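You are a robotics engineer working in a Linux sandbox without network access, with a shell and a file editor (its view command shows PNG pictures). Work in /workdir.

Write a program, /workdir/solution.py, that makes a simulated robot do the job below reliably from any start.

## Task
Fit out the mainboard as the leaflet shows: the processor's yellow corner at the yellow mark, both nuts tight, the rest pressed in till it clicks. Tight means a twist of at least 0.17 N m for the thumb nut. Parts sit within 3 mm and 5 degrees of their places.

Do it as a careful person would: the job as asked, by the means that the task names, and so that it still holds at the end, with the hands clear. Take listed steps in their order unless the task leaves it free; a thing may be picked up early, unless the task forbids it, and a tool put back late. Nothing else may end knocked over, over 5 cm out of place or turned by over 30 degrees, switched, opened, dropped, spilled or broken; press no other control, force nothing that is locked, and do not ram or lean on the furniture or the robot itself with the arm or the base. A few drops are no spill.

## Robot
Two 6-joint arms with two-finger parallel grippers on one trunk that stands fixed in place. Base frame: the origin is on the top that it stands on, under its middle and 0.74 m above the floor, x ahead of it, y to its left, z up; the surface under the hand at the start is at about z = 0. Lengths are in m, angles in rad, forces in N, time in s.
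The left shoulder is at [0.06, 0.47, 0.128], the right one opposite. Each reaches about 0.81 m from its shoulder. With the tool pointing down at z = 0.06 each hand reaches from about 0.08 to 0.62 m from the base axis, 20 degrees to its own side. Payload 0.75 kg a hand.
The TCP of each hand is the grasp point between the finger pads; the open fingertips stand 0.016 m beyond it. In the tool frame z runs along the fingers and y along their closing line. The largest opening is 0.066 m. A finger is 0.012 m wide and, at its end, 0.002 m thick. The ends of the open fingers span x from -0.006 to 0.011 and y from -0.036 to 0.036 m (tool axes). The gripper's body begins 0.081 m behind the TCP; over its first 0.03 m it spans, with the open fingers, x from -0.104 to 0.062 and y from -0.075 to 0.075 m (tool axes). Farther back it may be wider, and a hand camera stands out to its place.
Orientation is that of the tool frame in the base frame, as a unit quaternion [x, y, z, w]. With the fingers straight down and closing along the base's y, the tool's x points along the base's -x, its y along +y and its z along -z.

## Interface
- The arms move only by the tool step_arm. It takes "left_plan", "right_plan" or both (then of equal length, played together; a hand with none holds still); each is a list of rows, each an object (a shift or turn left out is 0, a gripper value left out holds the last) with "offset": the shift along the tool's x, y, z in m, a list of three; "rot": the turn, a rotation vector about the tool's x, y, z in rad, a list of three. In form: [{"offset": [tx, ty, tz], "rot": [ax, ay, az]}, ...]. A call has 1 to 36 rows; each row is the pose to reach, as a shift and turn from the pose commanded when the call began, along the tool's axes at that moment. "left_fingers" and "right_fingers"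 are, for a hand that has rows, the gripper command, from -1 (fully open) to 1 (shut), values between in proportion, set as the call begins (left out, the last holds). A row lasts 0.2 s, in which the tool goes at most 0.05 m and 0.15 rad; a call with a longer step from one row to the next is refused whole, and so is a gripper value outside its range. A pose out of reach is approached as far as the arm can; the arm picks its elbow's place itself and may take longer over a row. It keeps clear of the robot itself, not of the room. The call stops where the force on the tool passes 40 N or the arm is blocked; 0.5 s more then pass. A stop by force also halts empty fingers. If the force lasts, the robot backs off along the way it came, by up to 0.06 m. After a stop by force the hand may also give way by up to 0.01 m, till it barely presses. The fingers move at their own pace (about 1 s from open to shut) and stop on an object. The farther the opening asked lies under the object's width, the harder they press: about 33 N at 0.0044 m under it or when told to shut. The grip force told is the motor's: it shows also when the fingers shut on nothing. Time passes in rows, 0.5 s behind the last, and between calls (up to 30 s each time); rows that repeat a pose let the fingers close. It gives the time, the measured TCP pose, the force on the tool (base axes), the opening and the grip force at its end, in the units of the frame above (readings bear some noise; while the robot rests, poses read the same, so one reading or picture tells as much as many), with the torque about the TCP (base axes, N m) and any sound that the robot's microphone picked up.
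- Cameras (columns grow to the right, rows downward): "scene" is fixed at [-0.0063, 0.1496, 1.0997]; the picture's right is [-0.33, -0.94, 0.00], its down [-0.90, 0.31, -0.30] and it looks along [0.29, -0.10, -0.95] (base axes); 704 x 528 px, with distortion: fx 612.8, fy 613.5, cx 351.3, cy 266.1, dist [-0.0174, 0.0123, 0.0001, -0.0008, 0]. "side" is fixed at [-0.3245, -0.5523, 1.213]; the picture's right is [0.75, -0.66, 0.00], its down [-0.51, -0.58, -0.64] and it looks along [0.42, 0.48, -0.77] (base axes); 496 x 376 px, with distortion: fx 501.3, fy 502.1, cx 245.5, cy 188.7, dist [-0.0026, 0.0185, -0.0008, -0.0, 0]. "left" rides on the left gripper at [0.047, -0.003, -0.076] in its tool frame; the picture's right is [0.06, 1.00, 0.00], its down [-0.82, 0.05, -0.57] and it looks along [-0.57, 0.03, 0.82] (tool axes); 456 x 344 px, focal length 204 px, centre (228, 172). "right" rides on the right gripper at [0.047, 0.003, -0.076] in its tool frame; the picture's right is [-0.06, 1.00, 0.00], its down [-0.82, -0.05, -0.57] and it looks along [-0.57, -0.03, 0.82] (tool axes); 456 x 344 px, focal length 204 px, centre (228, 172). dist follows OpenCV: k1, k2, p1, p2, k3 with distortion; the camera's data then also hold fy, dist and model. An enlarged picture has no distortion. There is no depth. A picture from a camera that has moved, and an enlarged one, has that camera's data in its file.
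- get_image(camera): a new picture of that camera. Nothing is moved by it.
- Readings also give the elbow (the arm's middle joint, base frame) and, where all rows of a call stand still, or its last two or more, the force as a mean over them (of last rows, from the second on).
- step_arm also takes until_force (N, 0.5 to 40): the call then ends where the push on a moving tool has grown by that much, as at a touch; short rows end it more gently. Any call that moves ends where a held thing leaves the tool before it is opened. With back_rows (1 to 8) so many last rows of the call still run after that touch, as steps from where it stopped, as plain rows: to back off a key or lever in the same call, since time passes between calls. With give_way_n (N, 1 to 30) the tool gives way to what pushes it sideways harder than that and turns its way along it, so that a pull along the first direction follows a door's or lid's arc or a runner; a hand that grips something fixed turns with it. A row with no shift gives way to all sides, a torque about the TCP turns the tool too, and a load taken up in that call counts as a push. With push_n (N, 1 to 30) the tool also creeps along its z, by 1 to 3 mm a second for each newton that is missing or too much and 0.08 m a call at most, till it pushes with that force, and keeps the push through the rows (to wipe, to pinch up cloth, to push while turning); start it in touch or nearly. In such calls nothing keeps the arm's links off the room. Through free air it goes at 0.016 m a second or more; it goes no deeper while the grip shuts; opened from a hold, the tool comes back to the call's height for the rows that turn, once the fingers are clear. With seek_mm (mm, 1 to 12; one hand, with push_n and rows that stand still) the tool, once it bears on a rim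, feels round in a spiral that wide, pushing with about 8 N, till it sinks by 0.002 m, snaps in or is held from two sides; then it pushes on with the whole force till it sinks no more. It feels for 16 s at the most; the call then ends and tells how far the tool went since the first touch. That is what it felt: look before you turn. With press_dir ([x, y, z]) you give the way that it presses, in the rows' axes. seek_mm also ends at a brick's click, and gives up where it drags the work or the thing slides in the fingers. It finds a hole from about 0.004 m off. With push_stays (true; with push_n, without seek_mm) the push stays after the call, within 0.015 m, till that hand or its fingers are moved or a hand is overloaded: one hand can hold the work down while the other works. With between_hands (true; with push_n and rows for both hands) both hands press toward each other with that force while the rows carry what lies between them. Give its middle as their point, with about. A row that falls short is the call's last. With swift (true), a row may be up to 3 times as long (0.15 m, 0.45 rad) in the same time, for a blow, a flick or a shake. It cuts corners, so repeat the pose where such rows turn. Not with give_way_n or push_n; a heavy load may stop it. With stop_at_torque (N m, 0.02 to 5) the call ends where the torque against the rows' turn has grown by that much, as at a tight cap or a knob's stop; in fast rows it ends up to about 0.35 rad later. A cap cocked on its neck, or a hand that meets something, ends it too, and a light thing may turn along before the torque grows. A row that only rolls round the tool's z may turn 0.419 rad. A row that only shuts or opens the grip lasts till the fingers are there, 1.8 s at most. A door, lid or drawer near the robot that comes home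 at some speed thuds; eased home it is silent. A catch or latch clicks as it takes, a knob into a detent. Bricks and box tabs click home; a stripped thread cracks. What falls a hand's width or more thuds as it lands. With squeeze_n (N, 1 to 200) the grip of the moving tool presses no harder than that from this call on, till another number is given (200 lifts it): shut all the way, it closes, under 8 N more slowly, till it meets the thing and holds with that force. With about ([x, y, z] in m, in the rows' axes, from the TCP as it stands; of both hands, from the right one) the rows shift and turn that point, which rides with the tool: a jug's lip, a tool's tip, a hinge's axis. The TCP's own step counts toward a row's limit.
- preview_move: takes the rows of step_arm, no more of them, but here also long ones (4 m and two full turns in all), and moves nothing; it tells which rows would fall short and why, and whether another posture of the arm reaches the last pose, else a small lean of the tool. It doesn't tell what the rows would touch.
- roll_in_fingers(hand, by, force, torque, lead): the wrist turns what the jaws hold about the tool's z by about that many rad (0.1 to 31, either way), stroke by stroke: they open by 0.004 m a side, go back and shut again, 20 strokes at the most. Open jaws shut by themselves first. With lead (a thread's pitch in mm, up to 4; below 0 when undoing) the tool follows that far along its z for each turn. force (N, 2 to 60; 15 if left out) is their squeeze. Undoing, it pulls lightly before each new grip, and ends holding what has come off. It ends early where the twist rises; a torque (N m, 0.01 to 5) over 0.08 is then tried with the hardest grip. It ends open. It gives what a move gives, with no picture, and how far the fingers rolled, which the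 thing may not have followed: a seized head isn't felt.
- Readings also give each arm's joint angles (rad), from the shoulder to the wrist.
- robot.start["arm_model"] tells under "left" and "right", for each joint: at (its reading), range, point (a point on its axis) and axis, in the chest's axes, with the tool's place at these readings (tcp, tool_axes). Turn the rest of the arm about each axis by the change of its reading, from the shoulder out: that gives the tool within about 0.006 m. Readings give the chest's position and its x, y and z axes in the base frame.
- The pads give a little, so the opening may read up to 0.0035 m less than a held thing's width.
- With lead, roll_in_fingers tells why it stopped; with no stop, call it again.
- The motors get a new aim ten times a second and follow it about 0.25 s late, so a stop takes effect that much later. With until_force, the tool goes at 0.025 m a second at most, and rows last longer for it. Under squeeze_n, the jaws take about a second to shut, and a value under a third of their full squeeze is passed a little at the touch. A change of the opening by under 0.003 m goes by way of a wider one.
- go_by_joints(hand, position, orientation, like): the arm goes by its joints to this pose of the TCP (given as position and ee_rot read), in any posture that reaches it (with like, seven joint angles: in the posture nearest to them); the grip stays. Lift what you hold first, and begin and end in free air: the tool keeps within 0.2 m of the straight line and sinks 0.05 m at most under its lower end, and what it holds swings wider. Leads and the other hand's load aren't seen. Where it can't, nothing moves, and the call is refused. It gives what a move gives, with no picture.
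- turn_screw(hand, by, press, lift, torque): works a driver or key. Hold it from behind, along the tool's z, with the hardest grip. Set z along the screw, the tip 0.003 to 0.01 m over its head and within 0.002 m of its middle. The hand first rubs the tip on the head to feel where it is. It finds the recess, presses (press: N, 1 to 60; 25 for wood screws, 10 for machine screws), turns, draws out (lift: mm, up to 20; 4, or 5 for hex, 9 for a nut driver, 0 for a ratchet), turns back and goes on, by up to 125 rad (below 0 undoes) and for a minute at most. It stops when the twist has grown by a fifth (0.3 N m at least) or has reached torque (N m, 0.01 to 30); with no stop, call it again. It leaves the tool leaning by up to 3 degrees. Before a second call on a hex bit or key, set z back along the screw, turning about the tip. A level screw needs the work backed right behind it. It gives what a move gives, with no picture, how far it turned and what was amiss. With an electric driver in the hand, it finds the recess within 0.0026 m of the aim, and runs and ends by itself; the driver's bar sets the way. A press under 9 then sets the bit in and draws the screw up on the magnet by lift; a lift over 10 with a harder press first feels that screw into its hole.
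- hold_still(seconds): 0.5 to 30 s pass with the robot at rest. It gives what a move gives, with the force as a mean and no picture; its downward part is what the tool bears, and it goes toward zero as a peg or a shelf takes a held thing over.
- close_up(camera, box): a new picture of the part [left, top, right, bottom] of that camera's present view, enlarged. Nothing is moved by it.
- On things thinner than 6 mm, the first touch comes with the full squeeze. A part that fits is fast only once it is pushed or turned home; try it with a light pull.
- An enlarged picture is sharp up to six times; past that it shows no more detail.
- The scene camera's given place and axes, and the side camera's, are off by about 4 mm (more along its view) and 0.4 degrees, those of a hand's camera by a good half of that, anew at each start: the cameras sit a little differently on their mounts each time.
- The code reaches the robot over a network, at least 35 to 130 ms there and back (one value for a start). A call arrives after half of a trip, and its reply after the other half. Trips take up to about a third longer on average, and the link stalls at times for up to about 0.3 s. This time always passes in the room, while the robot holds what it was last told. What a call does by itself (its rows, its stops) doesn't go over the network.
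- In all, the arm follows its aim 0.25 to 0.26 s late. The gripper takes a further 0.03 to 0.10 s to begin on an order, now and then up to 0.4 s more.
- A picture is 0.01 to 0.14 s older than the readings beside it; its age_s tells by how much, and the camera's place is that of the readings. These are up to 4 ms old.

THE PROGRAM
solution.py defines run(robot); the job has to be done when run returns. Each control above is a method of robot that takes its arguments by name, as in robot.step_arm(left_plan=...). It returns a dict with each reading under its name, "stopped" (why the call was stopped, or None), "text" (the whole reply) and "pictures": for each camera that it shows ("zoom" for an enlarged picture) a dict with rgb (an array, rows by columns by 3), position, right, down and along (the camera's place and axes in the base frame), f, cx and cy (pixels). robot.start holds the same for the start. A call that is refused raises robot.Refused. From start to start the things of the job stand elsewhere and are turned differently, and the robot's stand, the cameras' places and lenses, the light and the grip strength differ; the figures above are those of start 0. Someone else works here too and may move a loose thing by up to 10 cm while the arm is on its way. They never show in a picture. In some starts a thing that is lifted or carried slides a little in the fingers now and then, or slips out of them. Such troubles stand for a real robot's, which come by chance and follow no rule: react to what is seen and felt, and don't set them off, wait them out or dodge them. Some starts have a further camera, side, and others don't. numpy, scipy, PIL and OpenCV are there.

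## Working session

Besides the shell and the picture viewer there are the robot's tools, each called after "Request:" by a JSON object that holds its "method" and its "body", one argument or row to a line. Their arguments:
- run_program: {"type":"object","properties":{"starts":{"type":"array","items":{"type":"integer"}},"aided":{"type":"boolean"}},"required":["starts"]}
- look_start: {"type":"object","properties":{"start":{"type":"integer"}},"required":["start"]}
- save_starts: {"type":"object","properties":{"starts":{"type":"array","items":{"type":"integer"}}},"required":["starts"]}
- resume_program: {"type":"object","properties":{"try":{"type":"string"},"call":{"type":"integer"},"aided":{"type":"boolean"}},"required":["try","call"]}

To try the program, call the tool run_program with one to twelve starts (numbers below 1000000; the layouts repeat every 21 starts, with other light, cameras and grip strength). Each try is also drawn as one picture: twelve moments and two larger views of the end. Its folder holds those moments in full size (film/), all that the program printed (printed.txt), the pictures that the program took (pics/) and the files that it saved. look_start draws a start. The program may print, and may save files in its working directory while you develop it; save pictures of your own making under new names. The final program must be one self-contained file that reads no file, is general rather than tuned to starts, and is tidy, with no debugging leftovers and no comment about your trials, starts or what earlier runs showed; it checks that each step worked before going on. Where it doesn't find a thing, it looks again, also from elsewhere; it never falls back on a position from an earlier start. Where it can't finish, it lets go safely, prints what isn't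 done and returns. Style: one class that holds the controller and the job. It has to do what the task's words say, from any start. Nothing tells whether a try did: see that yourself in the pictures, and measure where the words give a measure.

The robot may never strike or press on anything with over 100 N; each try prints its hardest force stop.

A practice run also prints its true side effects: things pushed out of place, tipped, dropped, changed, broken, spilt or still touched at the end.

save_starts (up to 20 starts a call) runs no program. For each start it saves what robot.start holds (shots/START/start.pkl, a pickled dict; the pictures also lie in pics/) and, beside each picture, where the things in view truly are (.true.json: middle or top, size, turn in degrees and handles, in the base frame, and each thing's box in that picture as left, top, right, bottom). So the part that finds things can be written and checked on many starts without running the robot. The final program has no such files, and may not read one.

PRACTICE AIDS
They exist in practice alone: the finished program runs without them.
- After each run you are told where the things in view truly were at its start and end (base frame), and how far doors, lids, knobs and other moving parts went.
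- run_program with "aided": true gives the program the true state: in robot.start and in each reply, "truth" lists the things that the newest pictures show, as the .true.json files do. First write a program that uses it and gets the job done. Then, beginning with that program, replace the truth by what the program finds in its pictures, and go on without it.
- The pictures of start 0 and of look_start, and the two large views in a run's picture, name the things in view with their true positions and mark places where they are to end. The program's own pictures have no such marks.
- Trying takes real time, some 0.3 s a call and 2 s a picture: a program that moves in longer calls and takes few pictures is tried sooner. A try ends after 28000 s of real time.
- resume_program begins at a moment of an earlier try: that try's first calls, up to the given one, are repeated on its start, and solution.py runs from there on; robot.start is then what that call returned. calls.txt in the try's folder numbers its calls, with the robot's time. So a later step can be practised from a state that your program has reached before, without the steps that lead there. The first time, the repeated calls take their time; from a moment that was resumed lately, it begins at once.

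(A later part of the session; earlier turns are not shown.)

```bash
cd /workdir; cat src/h_handling.py
```

```text
    # ------------------------------------------------------------ taking hold

    def strain(self, arm, T):
        """How awkward it is to bring the tool down to T; infinite where the arm cannot."""
        angles = arm.solve(T)
        room = np.minimum(arm.room(angles), arm.room(arm.solve(shifted(T, UP * 0.05))))
        lowest = T[..., 2, 3] + (T[..., 2, :3] @ np.vstack([HAND_BODY.corners, fingers(0).corners]).T).min(-1)
        cost = abs(angles[..., 3]) + abs(angles[..., 5]) / 4 + 0.1 / (abs(room) + 0.05)
        return np.where((room > 0.04) & (lowest > -5 * MM), cost, np.inf)

    def elbow_room(self, part, T, width):
        """The opening that keeps the fingers best clear of the part and all else at T, and by how much."""
        openings = np.minimum(width + np.array([16, 12, 8, 5]) * MM, WIDEST)
        skins = [apply(T, hand_skin(opening, 5)) for opening in openings]
        gaps = np.array([(openings - width) / 2, [self.distance(skin, 8 * MM, part) for skin in skins],
                         [3 * skin[:, 2].min() + 4 * MM for skin in skins]])
        best = np.exp(-gaps / (1.5 * MM)).sum(0).argmin()
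        return openings[best], gaps[:2, best].min()

    def choose_grasp(self, arm, part, grasps, goals):
        """The best (grasp, goal) for taking the part from where it is to one of the goals, or None.

        After a setback, chance has a say in the choice.
        """
        strains = self.strain(arm, part.pose @ np.array([grasp.tool for grasp in grasps]))
        grasps = [grasp._replace(cost=grasp.cost + strain + self.random.rand() * min(self.setbacks, 3))
                  for grasp, strain in zip(grasps, strains) if strain < np.inf]
        grasps = [grasp._replace(cost=grasp.cost + self.crowding(arm, part, part.pose, grasp))
                  for grasp in sorted(grasps, key=lambda grasp: grasp.cost)[:120]
                  if arm.room(arm.solve(part.stand_off(grasp, 0.035))) > 0.02]
        if not (grasps and len(goals)):
            return None
        tools = np.array([grasp.tool for grasp in grasps])
        costs = np.array([[grasp.cost for grasp in grasps] + self.strain(arm, goal @ tools) for goal in goals])
        best, choice = np.inf, None
        for g, k in zip(*np.unravel_index(np.argsort(costs, None)[:200], costs.shape)):
            if costs[g, k] >= best:
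                break
            cost = costs[g, k] + self.crowding(arm, part, goals[g], grasps[k])
            if cost < best:
                best, choice = cost, (grasps[k], goals[g])
        return choice

    def crowding(self, arm, part, T, grasp):
        """A cost for the want of room round the hand when it holds the part at T."""
        opening, clear = self.elbow_room(part, T @ grasp.tool, grasp.width)
        clear = self.distance(apply(T @ grasp.tool, hand_skin(grasp.width, 5)), clear, part)
        lowest = apply(T @ grasp.tool, hand_skin(opening, 5))[:, 2].min()
        if min(clear, lowest) < -(2.5 + 0.7 * self.setbacks) * MM or arm.fouls_base(arm.solve(T @ grasp.tool), opening):
            return np.inf
        return max(0, 4.5 - clear / MM) ** 2 / 4 + max(0, 3 - lowest / MM) ** 2 / 6

    def take(self, arm, part, grasp, rise=0.4, lean=0.1):
        """Shuts the fingers on the part, guided by sight; its height (mm) and tilt (degrees) are in so much doubt."""
        opening = self.elbow_room(part, part.pose @ grasp.tool, grasp.width)[0]
        self.log('TAKE', arm.hand, part.name, 'tip', apply(grasp.tool, TIP) * 1e3, 'z', grasp.tool[:3, 2], 'cost %.1f open %.0f clear %.1f low %.1f' % (grasp.cost, opening / MM, self.elbow_room(part, part.pose @ grasp.tool, grasp.width)[1] / MM, apply(part.pose @ grasp.tool, hand_skin(opening, 5))[:, 2].min() / MM))
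        self.travel(arm, part.stand_off(grasp, 0.035), WIDEST)
        self.sight_part(arm, part, spread(6, 6, rise, lean))
        self.line(arm, part.stand_off(grasp, 6 * MM), opening=opening)
        self.sight_part(arm, part, spread(2, 2, rise, lean))
        self.settle(arm, part.stand_off(grasp, 6 * MM), max((opening - grasp.width) / 5, MM))
        goal, part.upset, part.misses = part.pose @ grasp.tool, True, part.misses + 1
        if self.line(arm, goal, 0.4) or norm(gap(goal, arm.tool())[:3]) > 7 * MM and norm(arm.force) > 10:
            raise Trouble("something is in the fingers' way")
        self.settle(arm, goal, 1.0 * MM, 2)
        self.log('at grasp', mmdeg(gap(part.pose @ grasp.tool, arm.tool())), arm.force)
        self.grip(arm, 0)
        self.log('gripped', arm.opening, arm.squeeze, 'width', grasp.width)
        if not 0.85 * grasp.width - 3.5 * MM < arm.opening < grasp.width + 9 * MM:
            raise Trouble("the fingers did not get hold of it")
        arm.load, arm.grasp, part.misses = part, inv(arm.tool()) @ part.pose, 0

    def pick(self, arm, part, grasp):
        hemmed_in = self.elbow_room(part, part.pose @ grasp.tool, grasp.width)[1] < 0.5 * MM or part.misses >= 2
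        if part.upset and hemmed_in and self.shove(part):
            raise Trouble("there is no room for the fingers round it")
        self.take(arm, part, grasp, *((1, 1.5) if part.upset else (3, 3) if abs(part.pose[2, 2]) < 0.9 else ()))
        if part.shape is PROCESSOR and self.rest.pose is None and 8 * MM < part.pose[2, 3] < 18 * MM:
            self.rest.pose = part.pose
        self.line(arm, shifted(arm.tool(), UP * 0.05), 0.5)
        self.check_hold(arm)

    def check_hold(self, arm):
        if arm.opening < 2 * MM:
            raise Trouble("it has slipped out of the fingers")

    def let_go(self, arm, way=UP * 0.045):
        part = arm.load
        part.pose = arm.tool() @ arm.grasp
        self.ease(arm)
        self.grip(arm, self.elbow_room(part, arm.tool(), arm.opening + 1 * MM)[0])
        arm.load = None
        self.line(arm, shifted(arm.tool(), way), 0.6)

    def fetch(self, part):
        """Gets the part into the left hand, fit for putting it in. Returns the seat that suits the grasp."""
        goals = [self.board.pose @ seat for seat in part.seats]
        for _ in range(4):
            choice = self.choose_grasp(self.left, part, part.grasps, goals)
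            if choice:
                self.pick(self.left, part, choice[0])
                return inv(self.board.pose) @ choice[1]
            if self.hand_over(part, goals):
                return part.seats[0]
            if not (self.lay_anew(part) or self.shove(part)):
                break
            self.find(part)
        raise Trouble("there is no way to take it")

    def hand_over(self, part, goals):
        """Takes a flat part by one end with the right hand and gives it to the left, if that can be done."""
        left, right = self.left, self.right
        ends = [grasp._replace(cost=grasp.cost + 1.2 * (abs(grasp.tool[0, 2]) < 0.05)) for grasp in part.spare
                if abs(apply(grasp.tool, TIP)[0]) > 0.03 and grasp.tool[0, 2] * grasp.tool[0, 3] < 0.003]
        meetings = [pose((0.27, 0, 0.12), turn(-X * np.pi / 4) @ turn(UP * np.pi * (part.pose[2, 1] > 0)))]
        if part.shape is MEMORY and part.pose[2, 2] > 0.9:
            near = np.sign((right.shoulder - part.pose[:3, 3]) @ part.pose[:3, 0])
            ends = [grasp for grasp in pinch((50 * near, 0, 22), Y, 6.7, sorted((30 * near, 42 * near)))
                    if grasp.tool[2, 0] > 0]
            meetings = [flat_pose(0.27, 0.02, 0.08, -near * yaw * DEG) for yaw in (45, 70, 95)]
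        choice = ends and self.choose_grasp(right, part, ends, meetings)
        if not choice:
            return False
        self.employ(right)
        self.pick(right, part, choice[0])
        self.travel(right, choice[1] @ inv(right.grasp))
        for last in (False, False, True):
            try:
                self.take_over(part, goals)
                break
            except Trouble:
                self.log('take over failed', sys.exc_info()[1])
                if last:
                    raise
                self.withdraw(left)
        self.grip(right, WIDEST)
        self.line(right, right.tool() @ pose((0, 0, -0.06)), 0.6)
        self.park(right)
        self.check_hold(left)
        return True

    def take_over(self, part, goals):
        """Shuts the left hand on the part that the right hand holds out."""
        left, right = self.left, self.right
        self.check_hold(right)
        self.sight_load(right, self.look(right, apply(right.tool() @ right.grasp, part.around())))
        giver = Thing(Shape(fingers(right.opening, 1).solids + HAND_BODY.solids), right.tool())
        part.pose, right.load = right.tool() @ right.grasp, None
        self.fixtures.append(giver)
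        try:
            choice = self.choose_grasp(left, part, part.grasps, goals)
            if not choice:
                raise Trouble("the left hand cannot take it over")
            self.take(left, part, choice[0], 5, 1.5)
        finally:
            self.fixtures.remove(giver)
            right.load = None if left.load else part

    def withdraw(self, arm):
        """Opens the empty fingers a little and draws them back."""
        self.grip(arm, min(max(arm.opening, 10 * MM) + 8 * MM, WIDEST), squeeze_n=200)
        self.line(arm, arm.tool() @ pose(-UP * 0.06), 0.5)

    def free_places(self, part, faces, shared):
        """Poses in which the part would rest on one of these faces, with room round it; if asked, for both hands."""
        spots = np.array(list(itertools.product(np.arange(0.11, 0.45, 0.02), np.arange(-0.1, 0.5, 0.02), [0])))
        for arm in self.arms[:1 + shared]:
            spots = spots[abs(norm(spots - arm.shoulder * (1, 1, 0)) - 0.38) < 0.185]
        rooms = [self.distance(spot[None] + UP * 5 * MM, 0.08, part) - 0.05 * norm(spot - (0.25, 0.2, 0))
                 for spot in spots]
        places = [shifted(T, spot) for spot in spots[np.argsort(rooms)[-12:]]
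                  for face in faces for T in yawed(face, 1)[::3]]
        return [T for T in places if self.distance(apply(T, part.skin) * (1, 1, 0.3), 0.012, part) >= 0.012]

    def lay(self, arm, goal):
        """Sets the load down on the table."""
        self.travel(arm, shifted(goal, UP * 0.03) @ inv(arm.grasp))
        self.line(arm, goal @ inv(arm.grasp), 0.3, wrench=np.zeros(6))
        self.let_go(arm)

    def lay_anew(self, part):
        """Moves a flat part to between the arms, or turns any other towards upright, if that can be done."""
        by_top = np.array([grasp.tool for grasp in part.spare + part.grasps if grasp.tool[2, 2] < -0.65])
        for faces in part.stages:
            for arm in self.arms:
                goals = self.free_places(part, faces, part.flat or arm is self.right)
                goals = [T for T in goals if part.flat or self.strain(self.left, T @ by_top).min() < 1.5]
                choice = self.choose_grasp(arm, part, part.spare, goals)
                if choice:
                    self.employ(arm)
                    self.pick(arm, part, choice[0])
                    self.lay(arm, choice[1])
                    self.employ(self.left)
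                    return True
        return False

    def shoves(self, part):
        """Yields (worth, arm, tool, opening, shift) for each way to push a part along to where it has more room."""
        skin, middle = apply(part.pose, part.skin), apply(part.pose, part.shape.middle)
        tip = max(skin[:, 2].min() + 2 * MM, middle[2] - 4 * MM)
        for across, way, _ in np.swapaxes(turn(UP * np.arange(24)[:, None] * np.pi / 12), 1, 2):
            rooms = np.array([self.distance(skin + way * k / 100 + UP * 2 * MM, 0.03, part) for k in range(12)])
            rooms = rooms[np.cumprod(rooms > np.clip(rooms[0] - MM, -3.5 * MM, MM)) > 0]
            if not len(rooms) or rooms.max() < rooms[0] + 5 * MM:
                continue
            opening = np.clip(0.4 * np.ptp(skin @ across), 4 * MM, 0.04)
            back = ((middle - skin) @ way)[abs((skin - middle) @ across) < opening / 2 + 8 * MM].max()
            start, shift = np.r_[(middle - way * (back + 0.01))[:2], tip], way * (rooms.argmax() / 100 + 5 * MM)
            for arm, side, lean in itertools.product(self.arms, SIDES, (0, 0.3, -0.15)):
                R = turn(across * lean) @ np.array([way * side, across * side, -UP]).T
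                path = shifted(pose(start - R @ TIP, R), np.linspace(0 * shift, shift, 6))
                clear = min(self.distance(apply(T, hand_skin(opening, 5)), 5 * MM, part) for T in path)
                if clear > 0 and not any(arm.fouls_base(angles, opening) for angles in arm.solve(path)):
                    worth = (rooms.max() + 4 * clear) / MM - 60 * norm(shift) - 3 * self.strain(arm, path).max()
                    yield worth, arm, path[0], opening, shift

    def shove(self, part):
        """Pushes a part that is hemmed in to where it has more room. Returns whether that can be done."""
        worth, *best = max(self.shoves(part), key=lambda shove: shove[0], default=[-np.inf])
        if worth == -np.inf:
            return False
        arm, start, opening, shift = best
        self.log('SHOVE', arm.hand, part.name, '%.0f' % worth, shift * 1e3, opening)
        self.employ(arm)
        self.travel(arm, shifted(start, UP * 0.045), opening)
        self.settle(arm, shifted(start, UP * 0.045))
        self.line(arm, start, 0.3)
        self.line(arm, shifted(start, shift), 0.2)
        self.line(arm, shifted(arm.tool(), UP * 0.05 - shift / norm(shift) * 0.01), 0.5)
        part.pose, part.upset, part.misses = shifted(part.pose, shift * (1 - 5 * MM / norm(shift))), True, 0
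        self.employ(self.left)
        return True

    def put_aside(self, arm):
        """Sets the load down at a free place, on the face that leaves the hand most nearly upright."""
        part = arm.load
        part.pose = arm.tool() @ arm.grasp
        for face in sorted(part.faces, key=lambda face: (face @ inv(arm.grasp))[2, 2])[:2]:
            goals = self.free_places(part, [face], False)
            goals = [T for T in goals if self.strain(arm, T @ inv(arm.grasp)) < np.inf]
            costs = [self.strain(arm, T @ inv(arm.grasp))
                     + self.crowding(arm, part, T, Grasp(inv(arm.grasp), arm.opening, 0)) for T in goals]
            for best in np.argsort(costs)[:min(4, np.isfinite(costs).sum())]:
                with contextlib.suppress(Trouble):
                    return self.lay(arm, goals[best]) if arm.load else None
        below = self.clearance(np.vstack([apply(part.pose, part.skin), apply(arm.tool(), hand_skin(WIDEST, 15))]), 0.3)
        self.line(arm, shifted(arm.tool(), -UP * below), 0.3)
        self.let_go(arm)

    # ------------------------------------------------------------ putting in

    def line_up(self, arm, seat):
        """Brings the load just over its seat, by sight. Returns the seat's pose as the arm sees it."""
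        part = arm.load
        self.travel(arm, shifted(self.board.pose @ seat, UP * (part.rim + 0.03)) @ inv(arm.grasp))
        for _ in range(2):
            self.check_hold(arm)
            near = apply(arm.tool() @ arm.grasp, part.around())
            views = [self.look(arm), self.look(arm, np.vstack([near, apply(self.board.pose @ seat, part.around())]))]
            self.sight_load(arm, views[1])
            place = self.need_board(arm, views) @ seat
            hand = apply(place @ inv(arm.grasp), hand_skin(arm.opening, 5))
            if self.clearance(hand, 0) < -(3.5 + 0.7 * self.setbacks) * MM:
                raise Trouble("it has turned so far in the fingers that the hand has no room")
            goal = shifted(place, UP * (part.rim + 5 * MM)) @ inv(arm.grasp)
            if self.line(arm, goal, 0.5) not in (None, OUT_OF_REACH):
                raise Trouble("the hand was stopped over the board")
            self.settle(arm, goal)
        return place

    def offset(self, arm, seat):
        """Where the load is, in the axes of its seat."""
        return (inv(seat) @ arm.tool() @ arm.grasp)[:3, 3]

    def touch_down(self, arm, seat):
        """Sets the load lightly on its seat, again and again till it lands true. Returns whether it did."""
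        part, lead, clicks = arm.load, np.zeros(3), self.clicks
        for _ in range(6):
            over, under = (shifted(seat, lead + UP * (part.rim + z * MM)) @ inv(arm.grasp) for z in (4, -2.5))
            if lead.any():
                self.line(arm, shifted(arm.tool(), UP * max(over[2, 3] - arm.tool()[2, 3], 3 * MM)), 0.4)
            if norm(gap(over, arm.tool())[:2]) > 0.7 * MM:
                self.line(arm, over, 0.4)
            self.line(arm, under, 0.12, wrench=np.zeros(6))
            miss = self.offset(arm, seat)
            self.log('touch', where(self, arm, seat), arm.force)
            if self.clicks > clicks or abs(miss[:2]).max() < (0.9 if miss[2] > part.rim - 1.8 * MM else 1.6) * MM:
                return True
            if miss[2] > part.rim + 3 * MM:
                break
            lead[:2] = np.clip(lead[:2] - 0.4 * (seat[:3, :3] @ miss)[:2], -2.5 * MM, 2.5 * MM)
        return False

    def lower(self, arm, seat):
        """Lets the load down from where it has touched, as far as it goes under a light push. Returns its height."""
        height = self.offset(arm, seat)[2]
        for _ in range(8):
            here = arm.tool() @ arm.grasp
            goal = pose(here[:3, 3] - UP * np.clip(height + 2 * MM, 2 * MM, 7 * MM), seat[:3, :3]) @ inv(arm.grasp)
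            self.line(arm, goal, 0.12, wrench=np.zeros(6))
            if self.offset(arm, seat)[2] > height - 1.5 * MM:
                self.push(arm, goal, 3, np.eye(3)[:2] * 1.5)
            before, height = height, self.offset(arm, seat)[2]
            if height > before - 1.5 * MM:
                break
        self.log('  lower', where(self, arm, seat), arm.force)
        self.ease(arm)
        return height

    def press_in(self, arm, seat):
        """Presses the load in from where it has touched down, till it clicks. Returns whether it has entered.

        The push stays under what makes it slide in the fingers. A top-heavy part has to sink deep to stand by itself.
        """
        part, clicks = arm.load, self.clicks
        size = (part.shape.high - part.shape.low)[:2]
        sway = seat[:3, :2].T * np.maximum(size / size.max(), 0.4)[:, None] * np.clip(size.max() / 0.025, 1.5, 4)
        arm.jolted, first = True, self.offset(arm, seat)[2]
        forces = np.arange(5, min(part.force, max(0.85 * arm.squeeze, 18)), 6)
        deep = max(0.6 * part.rim, 2.5 * MM, min(first, part.rim + MM) - 1.5 * MM)
        if part.top_heavy:
            forces, deep = np.linspace(5, np.clip(arm.squeeze, 18, 30), 5), min(first, part.rim + 0.5 * MM) - 2 * MM
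        for force in forces:
            here = arm.tool() @ arm.grasp
            stopped = self.push(arm, pose(here[:3, 3] - UP * MM, seat[:3, :3]) @ inv(arm.grasp), force,
                                sway * min(1, force / 10))
            miss = self.offset(arm, seat)
            self.log('  bear', force, where(self, arm, seat), arm.force)
            if self.clicks > clicks or stopped or miss[2] < -2 * MM or abs(miss[:2]).max() > 3 * MM:
                break
        self.ease(arm)
        if self.clicks > clicks:
            return True
        if miss[2] > deep or abs(miss[:2]).max() > 2.5 * MM:
            return False
        return part.shape is not STICK or self.stands_straight(arm, seat)

    def stands_straight(self, arm, seat):
        """Whether the load is seen upright over its seat; one that swivels in the fingers also lets the hand sink."""
        self.sight_load(arm, self.look(arm, apply(arm.tool() @ arm.grasp, arm.load.around())))
        miss = gap(inv(seat) @ arm.tool() @ arm.grasp, np.eye(4))
        self.log('UNCLICKED', mmdeg(miss))
        return norm(miss[:2]) < 4.5 * MM and norm(miss[3:5]) < 10 * DEG

    def press_home(self, arm, part, height):
        """Presses on the top of a part that stands this high with both fingertips, which also levels it."""
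        thumbs = min(part.thumbs, key=lambda way: way.cost + self.strain(arm, part.pose @ way.tool))
        self.travel(arm, shifted(part.pose @ thumbs.tool, UP * 0.03), thumbs.width)
        goal, clicks = self.need_board(arm, [self.look(arm)]) @ part.seat @ thumbs.tool, self.clicks
        self.line(arm, shifted(goal, UP * (height + 5 * MM)), 0.5)
        self.settle(arm, shifted(goal, UP * (height + 5 * MM)))
        self.line(arm, shifted(goal, UP * (height - MM)), 0.12, wrench=np.zeros(6))
        start = arm.tool()
        for force in part.force * np.array([0.25, 0.5, 0.75, 1, 1]):
            under = pose(np.r_[start[:2, 3], arm.tool()[2, 3] - MM], goal[:3, :3])
            stopped = self.push(arm, under, force, np.zeros((2, 3)))
            self.log('  thumbs', force, mmdeg(gap(arm.tool(), goal)), arm.force)
            if self.clicks > clicks or stopped or norm(gap(arm.tool(), start)[:2]) > 4 * MM:
                break
        self.ease(arm)
        self.line(arm, shifted(arm.tool(), UP * 0.045), 0.6)
        part.fast = part.fast or self.clicks > clicks

    def put_in(self, arm, seat):
        """Brings the load into its seat and lets go. After a miss it aims at the likeliest spot not yet tried."""
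        part, clicks = arm.load, self.clicks
        arm.jolted = arm.jolted or part.flat
        spots = np.array(list(itertools.product(np.arange(-2, 2.1, 0.25), repeat=2))) * MM
        odds = np.exp(-0.5 * norm(spots / (1.1 * MM, 0.8 * MM)) ** 2)
        for _ in range(8):
            place = self.line_up(arm, seat)
            if self.touch_down(arm, place @ flat_pose(*spots[odds.argmax()])):
                if part.force:
                    entered = self.clicks > clicks or self.press_in(arm, place)
                else:
                    entered = part.rim < 5 * MM or self.lower(arm, place) < 0.55 * part.rim
                if entered:
                    self.let_go(arm)
                    part.seat, part.pose, part.fast = seat, self.board.pose @ seat, self.clicks > clicks
                    return
            miss = self.offset(arm, place)
            odds *= 1 - 0.55 * np.exp(-(norm(spots - miss[:2]) / MM) ** 2)
            self.log('RETRY', spots[odds.argmax()] / MM)
            self.line(arm, shifted(arm.tool(), UP * (part.rim + 0.015 - miss[2])), 0.3)
        raise Trouble("it does not go in")
```

```bash
cd /workdir; cat runs/047_start7/log.txt | grep -v '^call' | cut -c1-190 | head -150; cat /tmp/x_cards2.py; cat src/j_job.py
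```

```text
[14 11.2] spot 39 0.77 0.71 [334.34 162.56] -90.20293475634482
[14 11.2] spot 6 0.59 0.56 [384.76 -52.17] -91.13667613728033
[14 11.2] identify processor 0.38 (array([309., 360.,  17.]), array([-0.,  0.,  1.])) cooler 0.17 (array([142., 102.,  21.]), array([-0.,  0.,  1.])) first nut 0.83 (array([389., 341.,   8.]
[14 11.2] identify
[17 48.7] fit 0 board score 0.77 count 1943
[21 58.9] fit 1 board score 0.68 count 2246
[24 63.9] fit 2 board score 0.73 count 2072
[27 70.8] fit 3 board score 0.71 count 1978
[30 75.7] fit 4 board score 0.73 count 2204
[33 80.6] fit 5 board score 0.73 count 2074
[33 80.6] errors right [ -2.46 -17.47  -1.06 -51.96 -11.27  -0.56 175.26 -41.37 -18.6   -2.8   -1.49   3.78  -5.92   1.75  -0.1 ]
[33 80.6] ===== network card 0 real 187
[38 94.0] fit 6 board score 0.68 count 2356
[42 105.5] fit 7 board score 0.70 count 1873
[45 110.2] fit 8 board score 0.79 count 2171
[48 115.4] fit 9 board score 0.71 count 2215
[51 121.7] fit 10 board score 0.77 count 2128
[54 125.5] fit 11 board score 0.74 count 2066
[54 125.5] errors left [  6.68  -4.74  -0.25   3.36   0.51  -1.86 -26.03   7.11  48.28  -3.7    3.56  -1.35   4.84  -0.37   0.23]
[56 130.0] fit 12 inspect network card score 0.82 count 221
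[56 130.0]   merits [0.79 0.73 0.53 0.47 0.3  0.25 0.15 0.1 ] [-1.03 -0.55 -1.31  0.26  0.35  0.09]
[59 142.8] TAKE right network card tip [32. -5. 25.] z [ 0.1  -0.99  0.  ] cost 6.1 open 62 clear 6.0 low -1.8
[61 148.8] fit 13 network card score 0.75 count 413
[63 150.8] fit 14 network card score 0.76 count 410
[65 153.4] at grasp [-0.04  0.3   0.23 -0.04 -0.1   0.24] [-1.1 -2.5  0.6]
[66 155.6] gripped 0.0491 20.8 width 0.05
[69 161.2] fit 15 held network card score 0.67 count 328
[69 161.2]   firm 0.67 loose 0.68 wild 0.67 [ 0.36  1.13  0.39 -0.04 -0.04  0.76]
[69 161.2] TAKE left network card tip [-12.   0.  27.] z [ 0.  0. -1.] cost 1.8 open 24 clear 5.6 low 126.9
[71 167.9] fit 16 network card score 0.87 count 273
[73 169.6] fit 17 network card score 0.87 count 268
[77 174.6] at grasp [ 0.56 -0.34  0.05  0.31  0.03  0.03] [-2.2  4.1  1.4]
[78 176.0] gripped 0.0081 21.5 width 0.008
[85 191.7] fit 18 held network card score 0.73 count 241
[85 191.7]   firm 0.72 loose 0.73 wild 0.73 [-1.24 -0.5   0.18  0.29 -1.23 -0.11]
[85 191.7] fit 19 board score 0.75 count 1220
[91 196.8] fit 20 held network card score 0.68 count 240
[91 196.8]   firm 0.68 loose 0.69 wild 0.68 [-0.01 -0.2  -0.1   0.27  0.01 -0.03]
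[91 196.8] fit 21 board score 0.67 count 1130
[97 203.7] touch [ 1.71  0.28  7.02  0.2  -0.13 -0.07] [-1.   1.7 10.2]
[100 207.1] touch [-0.18  0.11  7.86 -0.04 -0.23  0.  ] [-1.1 -1.6  7.8]
[101 209.3]   bear 5.0 [ 0.64 -0.05  7.13  0.04 -0.14 -0.08] [-0.9 -0.3  7.2]
[102 211.5]   bear 9.125 [ 1.53 -0.18  5.17 -0.05  0.11  0.09] [-1.8  0.2  9.7]
[103 213.7]   bear 13.25 [ 1.84  0.09  5.07  0.05 -0.3  -0.07] [ 0.   0.5 15.8]
[104 216.2]   bear 17.375 [ 2.45  0.37  4.98 -0.21  0.1  -0.08] [-1.1  2.3 21.3]
[105 218.3]   bear 21.5 [ 2.97  0.09  4.96 -0.04 -0.22  0.25] [ 1.8 -0.4 20.3]
[106 219.6] RETRY [0. 0.]
[110 222.4] fit 22 held network card score 0.73 count 244
[110 222.4]   firm 0.70 loose 0.73 wild 0.74 [-3.47 -0.14  0.26  0.32 -4.59  0.13]
[110 222.4] fit 23 board score 0.74 count 1158
[116 227.9] fit 24 held network card score 0.69 count 235
[116 227.9]   firm 0.69 loose 0.68 wild 0.68 [-0.06 -0.25 -0.03  0.28 -0.01 -0.05]
[116 227.9] fit 25 board score 0.69 count 1010
[119 231.6] touch [ 1.    0.84  6.99  0.35 -0.28  0.04] [-0.8  2.9  8.9]
[121 234.2] touch [ 1.47  0.86  6.67  0.51 -0.28  0.05] [-0.7  1.5  8.3]
[124 237.7] touch [ 0.37  0.49  6.72  0.28 -0.37  0.04] [ 0.2 -0.2  8.1]
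[125 239.9]   bear 5.0 [ 0.33  0.79  6.18 -0.24  0.26  0.08] [-3.3  4.6  8.8]
[126 242.2]   bear 8.95 [ 0.5   1.    6.16  0.19 -0.13 -0.05] [ 2.8 -2.5  8.3]
[127 244.3]   bear 12.9 [ 1.39  1.07  5.33 -0.14  0.02  0.01] [-0.6 -0.5 16. ]
[128 246.5]   bear 16.85 [ 1.09  0.88  4.43 -0.14  0.02  0.01] [-0.7  0.6 19.5]
[129 248.7]   bear 20.8 [1.06 0.7  3.82 0.02 0.03 0.03] [ 2.  -2.3 20.7]
[136 256.6] fit 26 board score 0.73 count 1282
[136 256.6] fit 27 seated network card score 0.65 count 306
[136 256.6] SEATED network card 0.65 [-0.68  0.33  2.21 -0.43  0.14  0.06]
[138 262.3] fit 28 board score 0.75 count 804
[141 267.3]   thumbs 8.5 [ 2.1  -0.74  2.8   0.03 -0.36 -0.28] [-1.19  1.99 13.21]
[142 269.5]   thumbs 17.0 [ 2.81 -0.64  2.5   0.03 -0.36 -0.28] [-0.02  1.31 21.09]
[143 271.7]   reply step_arm None | heard: snap
[143 271.7]   thumbs 25.5 [ 2.01 -0.74  0.22  0.25 -0.01 -0.16] [ 0.49  0.64 27.81]
[148 275.9] fit 29 board score 0.73 count 1790
[148 275.9] fit 30 seated network card score 0.59 count 302
[148 275.9] SEATED network card 0.59 [-0.83 -0.31 -0.15 -1.44  0.36  0.1 ]
[148 275.9] ===== sound card 0 real 432
[150 281.9] fit 31 inspect sound card score 0.77 count 204
[150 281.9]   merits [0.75 0.7  0.56 0.5  0.32 0.26 0.16 0.11] [ 1.29  2.11 -1.47 -6.26 10.74  1.08]
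[150 281.9] TAKE left sound card tip [-32.  -5.  25.] z [ 0. -1.  0.] cost 2.3 open 62 clear 6.0 low 2.3
[152 291.6] fit 32 sound card score 0.69 count 323
[154 294.4] fit 33 sound card score 0.70 count 325
[160 301.2] at grasp [-0.   -0.2  -0.96  0.14  0.04 -0.04] [ 3.  -2.   1.8]
[161 303.4] gripped 0.049 20.7 width 0.05
[169 320.2] fit 34 above sound card score 0.52 count 0
[169 320.2]    above 0.52 0.52 0.51 0.51 0.51 0.51 0.51 0.51 0.51 mid [132.37 -18.91   7.01] tilt 91
[171 329.1] fit 35 aside sound card score 0.44 count 0
[171 329.1]    aside 0.44 mid [132.65 -18.73   6.31] tilt 90
[174 342.5] TAKE right sound card tip [-32.  -5.  25.] z [ 0.1  -0.99  0.  ] cost 2.5 open 66 clear 8.0 low 2.2
[176 349.5] fit 36 sound card score 0.58 count 329
[178 351.1] fit 37 sound card score 0.59 count 262
[181 354.5] at grasp [-1.35 -0.13  0.4   0.06  0.09  0.06] [ 0.5  6.1 -0.6]
[182 356.9] gripped 0.049 21.2 width 0.05
[185 363.3] fit 38 held sound card score 0.74 count 205
[185 363.3]   firm 0.74 loose 0.76 wild 0.76 [ 0.64  0.1   0.31 -0.29  0.   -0.47]
[185 363.3] TAKE left sound card tip [ 0.  0. 27.] z [ 0.  0. -1.] cost 1.7 open 24 clear 7.0 low 130.4
[188 373.3] fit 39 sound card score 0.88 count 127
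[190 375.0] fit 40 sound card score 0.91 count 135
[194 380.4] at grasp [ 0.13  0.61  0.1   0.01 -0.08 -0.02] [ 2.4 -3.3 -2. ]
[195 381.8] gripped 0.0081 20.8 width 0.008
[202 398.5] fit 41 held sound card score 0.61 count 190
[202 398.5]   firm 0.59 loose 0.61 wild 0.60 [ 3.16  1.45 -3.6  -0.95  3.43 -0.09]
[202 398.5] fit 42 board score 0.63 count 1135
[208 403.6] fit 43 held sound card score 0.59 count 186
[208 403.6]   firm 0.59 loose 0.59 wild 0.59 [ 0.06  0.12 -0.29 -0.18  0.04 -0.08]
[208 403.6] fit 44 board score 0.65 count 798
[210 406.7] touch [ 1.32  0.81  7.88  0.18 -0.39 -0.01] [ 0.1  0.  10.4]
[213 410.1] touch [ 0.45  0.78  7.76  0.43 -0.46  0.01] [-0.5  2.5  9.8]
[214 412.3]   bear 5.0 [ 0.67  0.87  7.79  0.11 -0.15 -0.42] [-2.1  2.6  8.1]
[215 414.5]   bear 8.95 [ 1.26  1.25  7.29  0.09 -0.14 -0.09] [-1.4  2.  11.7]
[216 416.7]   bear 12.9 [ 1.16  1.23  7.2  -0.07  0.01 -0.1 ] [ 1.1 -0.2 16.2]
[217 418.9]   bear 16.85 [ 1.12  0.9   7.09  0.02 -0.23 -0.1 ] [ 0.1 -1.4 18.9]
[218 421.0]   bear 20.8 [ 0.99  0.9   6.98  0.17 -0.06 -0.09] [ 1.4  1.4 23.2]
[219 422.3] RETRY [-0.25  0.  ]
[223 424.9] fit 45 held sound card score 0.65 count 190
[223 424.9]   firm 0.63 loose 0.65 wild 0.63 [-0.61 -0.89  0.97  0.83 -0.23 -0.21]
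[223 424.9] fit 46 board score 0.59 count 1002
[228 429.3] fit 47 held sound card score 0.60 count 195
[228 429.3]   firm 0.60 loose 0.60 wild 0.61 [ 0.04  0.23 -0.12 -0.31 -0.01  0.17]
[228 429.3] fit 48 board score 0.64 count 811
[231 433.1] touch [ 1.93  0.99  6.77 -0.12 -0.02  0.14] [-2.   2.2  8.6]
[234 436.9] touch [ 0.46  0.57  6.24  0.23 -0.5  -0.07] [-0.6  1.3  7.1]
[235 439.1]   bear 5.0 [ 0.14  0.63  6.18 -0.2   0.06  0.14] [-2.6  5.   9.1]
[236 441.3]   bear 8.925 [ 0.22  0.7   6.15  0.14 -0.1  -0.33] [ 1.8 -0.3 11. ]
[237 443.5]   bear 12.85 [ 0.29  0.59  6.07 -0.12 -0.02  0.23] [-2.8  4.4 17.2]
[238 445.8]   bear 16.775 [ 0.12  0.51  5.95  0.21  0.32 -0.25] [ 1.3  1.7 19.8]
[239 448.0]   bear 20.7 [ 0.21  0.52  5.77 -0.11 -0.18 -0.01] [ 0.6 -0.5 21.4]
[240 449.2] RETRY [-0.25 -0.25]
[244 452.0] fit 49 held sound card score 0.60 count 193
[244 452.0]   firm 0.60 loose 0.60 wild 0.61 [ 0.16 -0.83 -0.6   1.    0.1  -0.15]
[244 452.0] fit 50 board score 0.61 count 1024
[250 457.6] fit 51 held sound card score 0.60 count 195
[250 457.6]   firm 0.60 loose 0.61 wild 0.61 [ 0.04  0.41 -0.03 -0.51  0.    0.09]
[250 457.6] fit 52 board score 0.64 count 816
[254 462.4] touch [ 1.7   0.53  6.43  0.14  0.11 -0.14] [-0.4  1.2 12.2]
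[256 464.8] touch [ 1.19  0.58  6.43  0.06 -0.14  0.1 ] [-0.6  0.9 10.9]
[259 468.1] touch [-1.01 -0.03  6.13  0.06  0.02  0.02] [-2.2  2.4  9. ]
[261 470.6] touch [-1.23 -0.05  6.34  0.05  0.18  0.02] [-0.9  2.7  9.7]
[264 473.9] touch [ 1.01  0.17  6.34 -0.1  -0.15  0.1 ] [ 1.  -0.2  5.6]
[267 477.3] touch [ 0.15 -0.29  6.34 -0.03 -0.06  0.1 ] [-1.5  1.5  6.2]
[268 479.5]   bear 5.0 [-0.22 -0.45  6.24 -0.03  0.1   0.02] [-0.5  1.7  8.8]
[269 481.7]   bear 8.975 [-0.22 -0.45  6.24 -0.03  0.1   0.02] [-1.5  1.   9.5]
[270 483.9]   bear 12.95 [-0.4  -0.66  6.25 -0.19  0.09  0.01] [-0.3  0.9 12.8]
[271 486.1]   bear 16.924999999999997 [-0.42 -0.73  6.12  0.14 -0.06  0.11] [ 2.6 -2.  16.7]
[272 488.3]   bear 20.9 [-0.64 -0.62  6.06 -0.27  0.17  0.01] [-1.4  3.  23.1]
[273 489.5] RETRY [ 0.5  -0.25]
[277 492.2] fit 53 held sound card score 0.63 count 192
[277 492.2]   firm 0.64 loose 0.63 wild 0.64 [-0.09  0.07  0.01  0.01 -0.13 -0.05]
[277 492.2] fit 54 board score 0.62 count 1091
[283 497.2] fit 55 held sound card score 0.60 count 192
[283 497.2]   firm 0.60 loose 0.61 wild 0.60 [ 0.05  0.19 -0.15 -0.25  0.03 -0.02]
[283 497.2] fit 56 board score 0.64 count 799
[289 504.0] touch [ 0.49  0.32  6.45  0.08 -0.02 -0.07] [-0.1  0.5 10.2]
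[290 506.2]   bear 5.0 [ 1.04 -0.    6.45 -0.01  0.06  0.09] [-0.6  0.5  7.6]
def experiment(s):
    s.survey(s.parts); s.employ(s.right); undone={}
    for p in sorted(s.parts[8:10], key=lambda card: 1 if card.pose is None else card.pose[1, 3]): s.persist(p,undone)

    # ------------------------------------------------------------ the whole job

    def install(self, part):
        """One try at bringing a part into its seat and making it fast there."""
        arm = self.left
        if self.overview is None:
            self.survey([])
        self.employ(arm)
        if part.shape is FAN and part.seat is None:
            self.face(arm, apply(self.cooler.pose, COOLER.middle), 0.17)
            miss = self.sight_seated(arm, self.cooler)[0]
            if self.cooler.has_entered(miss):
                top = self.cooler.seat @ flat_pose(*miss[:2], 36.5 * MM, miss[5])
                part.seats = [top @ T for T in yawed(np.eye(4), 1)[::6]]
        if part.seat is None:
            self.find(part)
            misses = [gap(inv(self.board.pose @ seat) @ part.pose, np.eye(4)) for seat in part.seats]
            part.seat = next((seat for seat, miss in zip(part.seats, misses)
                              if part.has_entered(miss) and abs(miss[5]) < max(5, 1.3 * len(misses)) * DEG), None)
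        else:
            self.face(arm, apply(part.pose, part.shape.middle), 0.17)
        if part.seat is None:
            self.put_in(arm, self.fetch(part))
        self.fasten(arm, part)

    def fasten(self, arm, part):
        """Checks by sight that a part has entered its seat, and presses or screws it home."""
        for presses in range(5):
            self.grip(arm, WIDEST)
            miss, seat = self.sight_seated(arm, part)
            if not part.has_entered(miss):
                self.face(arm, apply(part.pose, part.shape.middle), 0.17, 0.35)
                miss, seat = self.sight_seated(arm, part)
            if not part.has_entered(miss):
                part.seat, part.fast = None, False
                raise Trouble("it does not sit in its place")
            if part.shape is NUT and not part.fast:
                return self.screw_tight(arm, part, seat, miss[2])
            if not part.force or (miss[2] < 1.8 * MM or presses) and part.fast or presses >= 2 and miss[2] < 1.2 * MM:
                part.fast = True
                return None
            self.press_home(arm, part, max(miss[2], 0))
        raise Trouble("it does not click")

    def recover(self):
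        """Draws both hands back from where a step broke off, and puts down what they still hold."""
        for arm in self.arms:
            if arm.load and arm.opening < 2 * MM:
                arm.load.lose()
                arm.load = None
        for arm in sorted(self.arms, key=lambda arm: arm.load is not None):
            try:
                if arm.load:
                    self.follow(arm, arm.rising(arm.tool(), 0.12), 0.5)
                    self.employ(arm)
                    self.put_aside(arm)
                elif self.clearance(apply(arm.tool(), hand_skin(arm.opening, 15)), 0.03) < 0.03 or self.right.load:
                    self.withdraw(arm)
            except Trouble:
                self.log('recover', sys.exc_info()[1])
                continue

    def persist(self, part, undone):
        """Tries a part again and again; `undone` keeps, for each part not yet in, the reason why."""
        undone[part.name] = f"the {part.needs} is not in"
        for self.setbacks in range(0 if part.needs in undone else 8):
            try:
                self.log('=====', part.name, self.setbacks)
                self.save(part)
                self.install(part)
                del undone[part.name]
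                print(f"The {part.name} is in.")
                return
            except Trouble as trouble:
                undone[part.name] = str(trouble)
                print(f"Setback with the {part.name}: {trouble}.")
                self.log('TROUBLE', trouble)
                self.recover()

    def review(self, parts):
        """Looks over the board from several sides. Returns those of the parts that were not seen to sit well."""
        arm, centre = self.left, self.board.pose[:3, 3] + UP * 0.04
        for lean in (0.6, 0.3, 0.6):
            if parts:
                self.face(arm, centre, 0.24, lean)
                board = self.need_board(arm, [self.look(arm)])
                misses = [self.sight_seated(arm, part, board)[0] for part in parts]
                parts = [part for part, miss in zip(parts, misses)
                         if not (part.fast and part.has_entered(miss) and miss[2] < 2 * MM)]
        return parts

    def fit_out(self, undone):
        """Does the steps in the leaflet's order, checks the result, and comes back to what is left."""
        self.survey(self.parts)
        self.employ(self.right)
        cards = sorted(self.parts[8:10], key=lambda card: 1 if card.pose is None else card.pose[1, 3])
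        for _ in range(3):
            for part in self.parts[:8] + cards + self.parts[10:]:
                if part.name in undone:
                    self.persist(part, undone)
            self.log('REVIEW')
            for part in self.review([part for part in self.parts[2:] if part.name not in undone]):
                self.persist(part, undone)
            if not undone:
                break

    def work(self):
        undone = {part.name: "the work broke off before it" for part in self.parts}
        try:
            self.fit_out(undone)
        except Trouble as trouble:
            print(f"The work broke off: {trouble}.")
            self.recover()
        for arm in self.arms:
            try:
                self.park(arm)
            except Trouble as trouble:
                print(f"The {arm.hand} hand is not parked: {trouble}.")
        for name, why in undone.items():
            print(f"Not done: the {name} ({why}).")
        if not undone:
            print("The mainboard is fitted out.")
```

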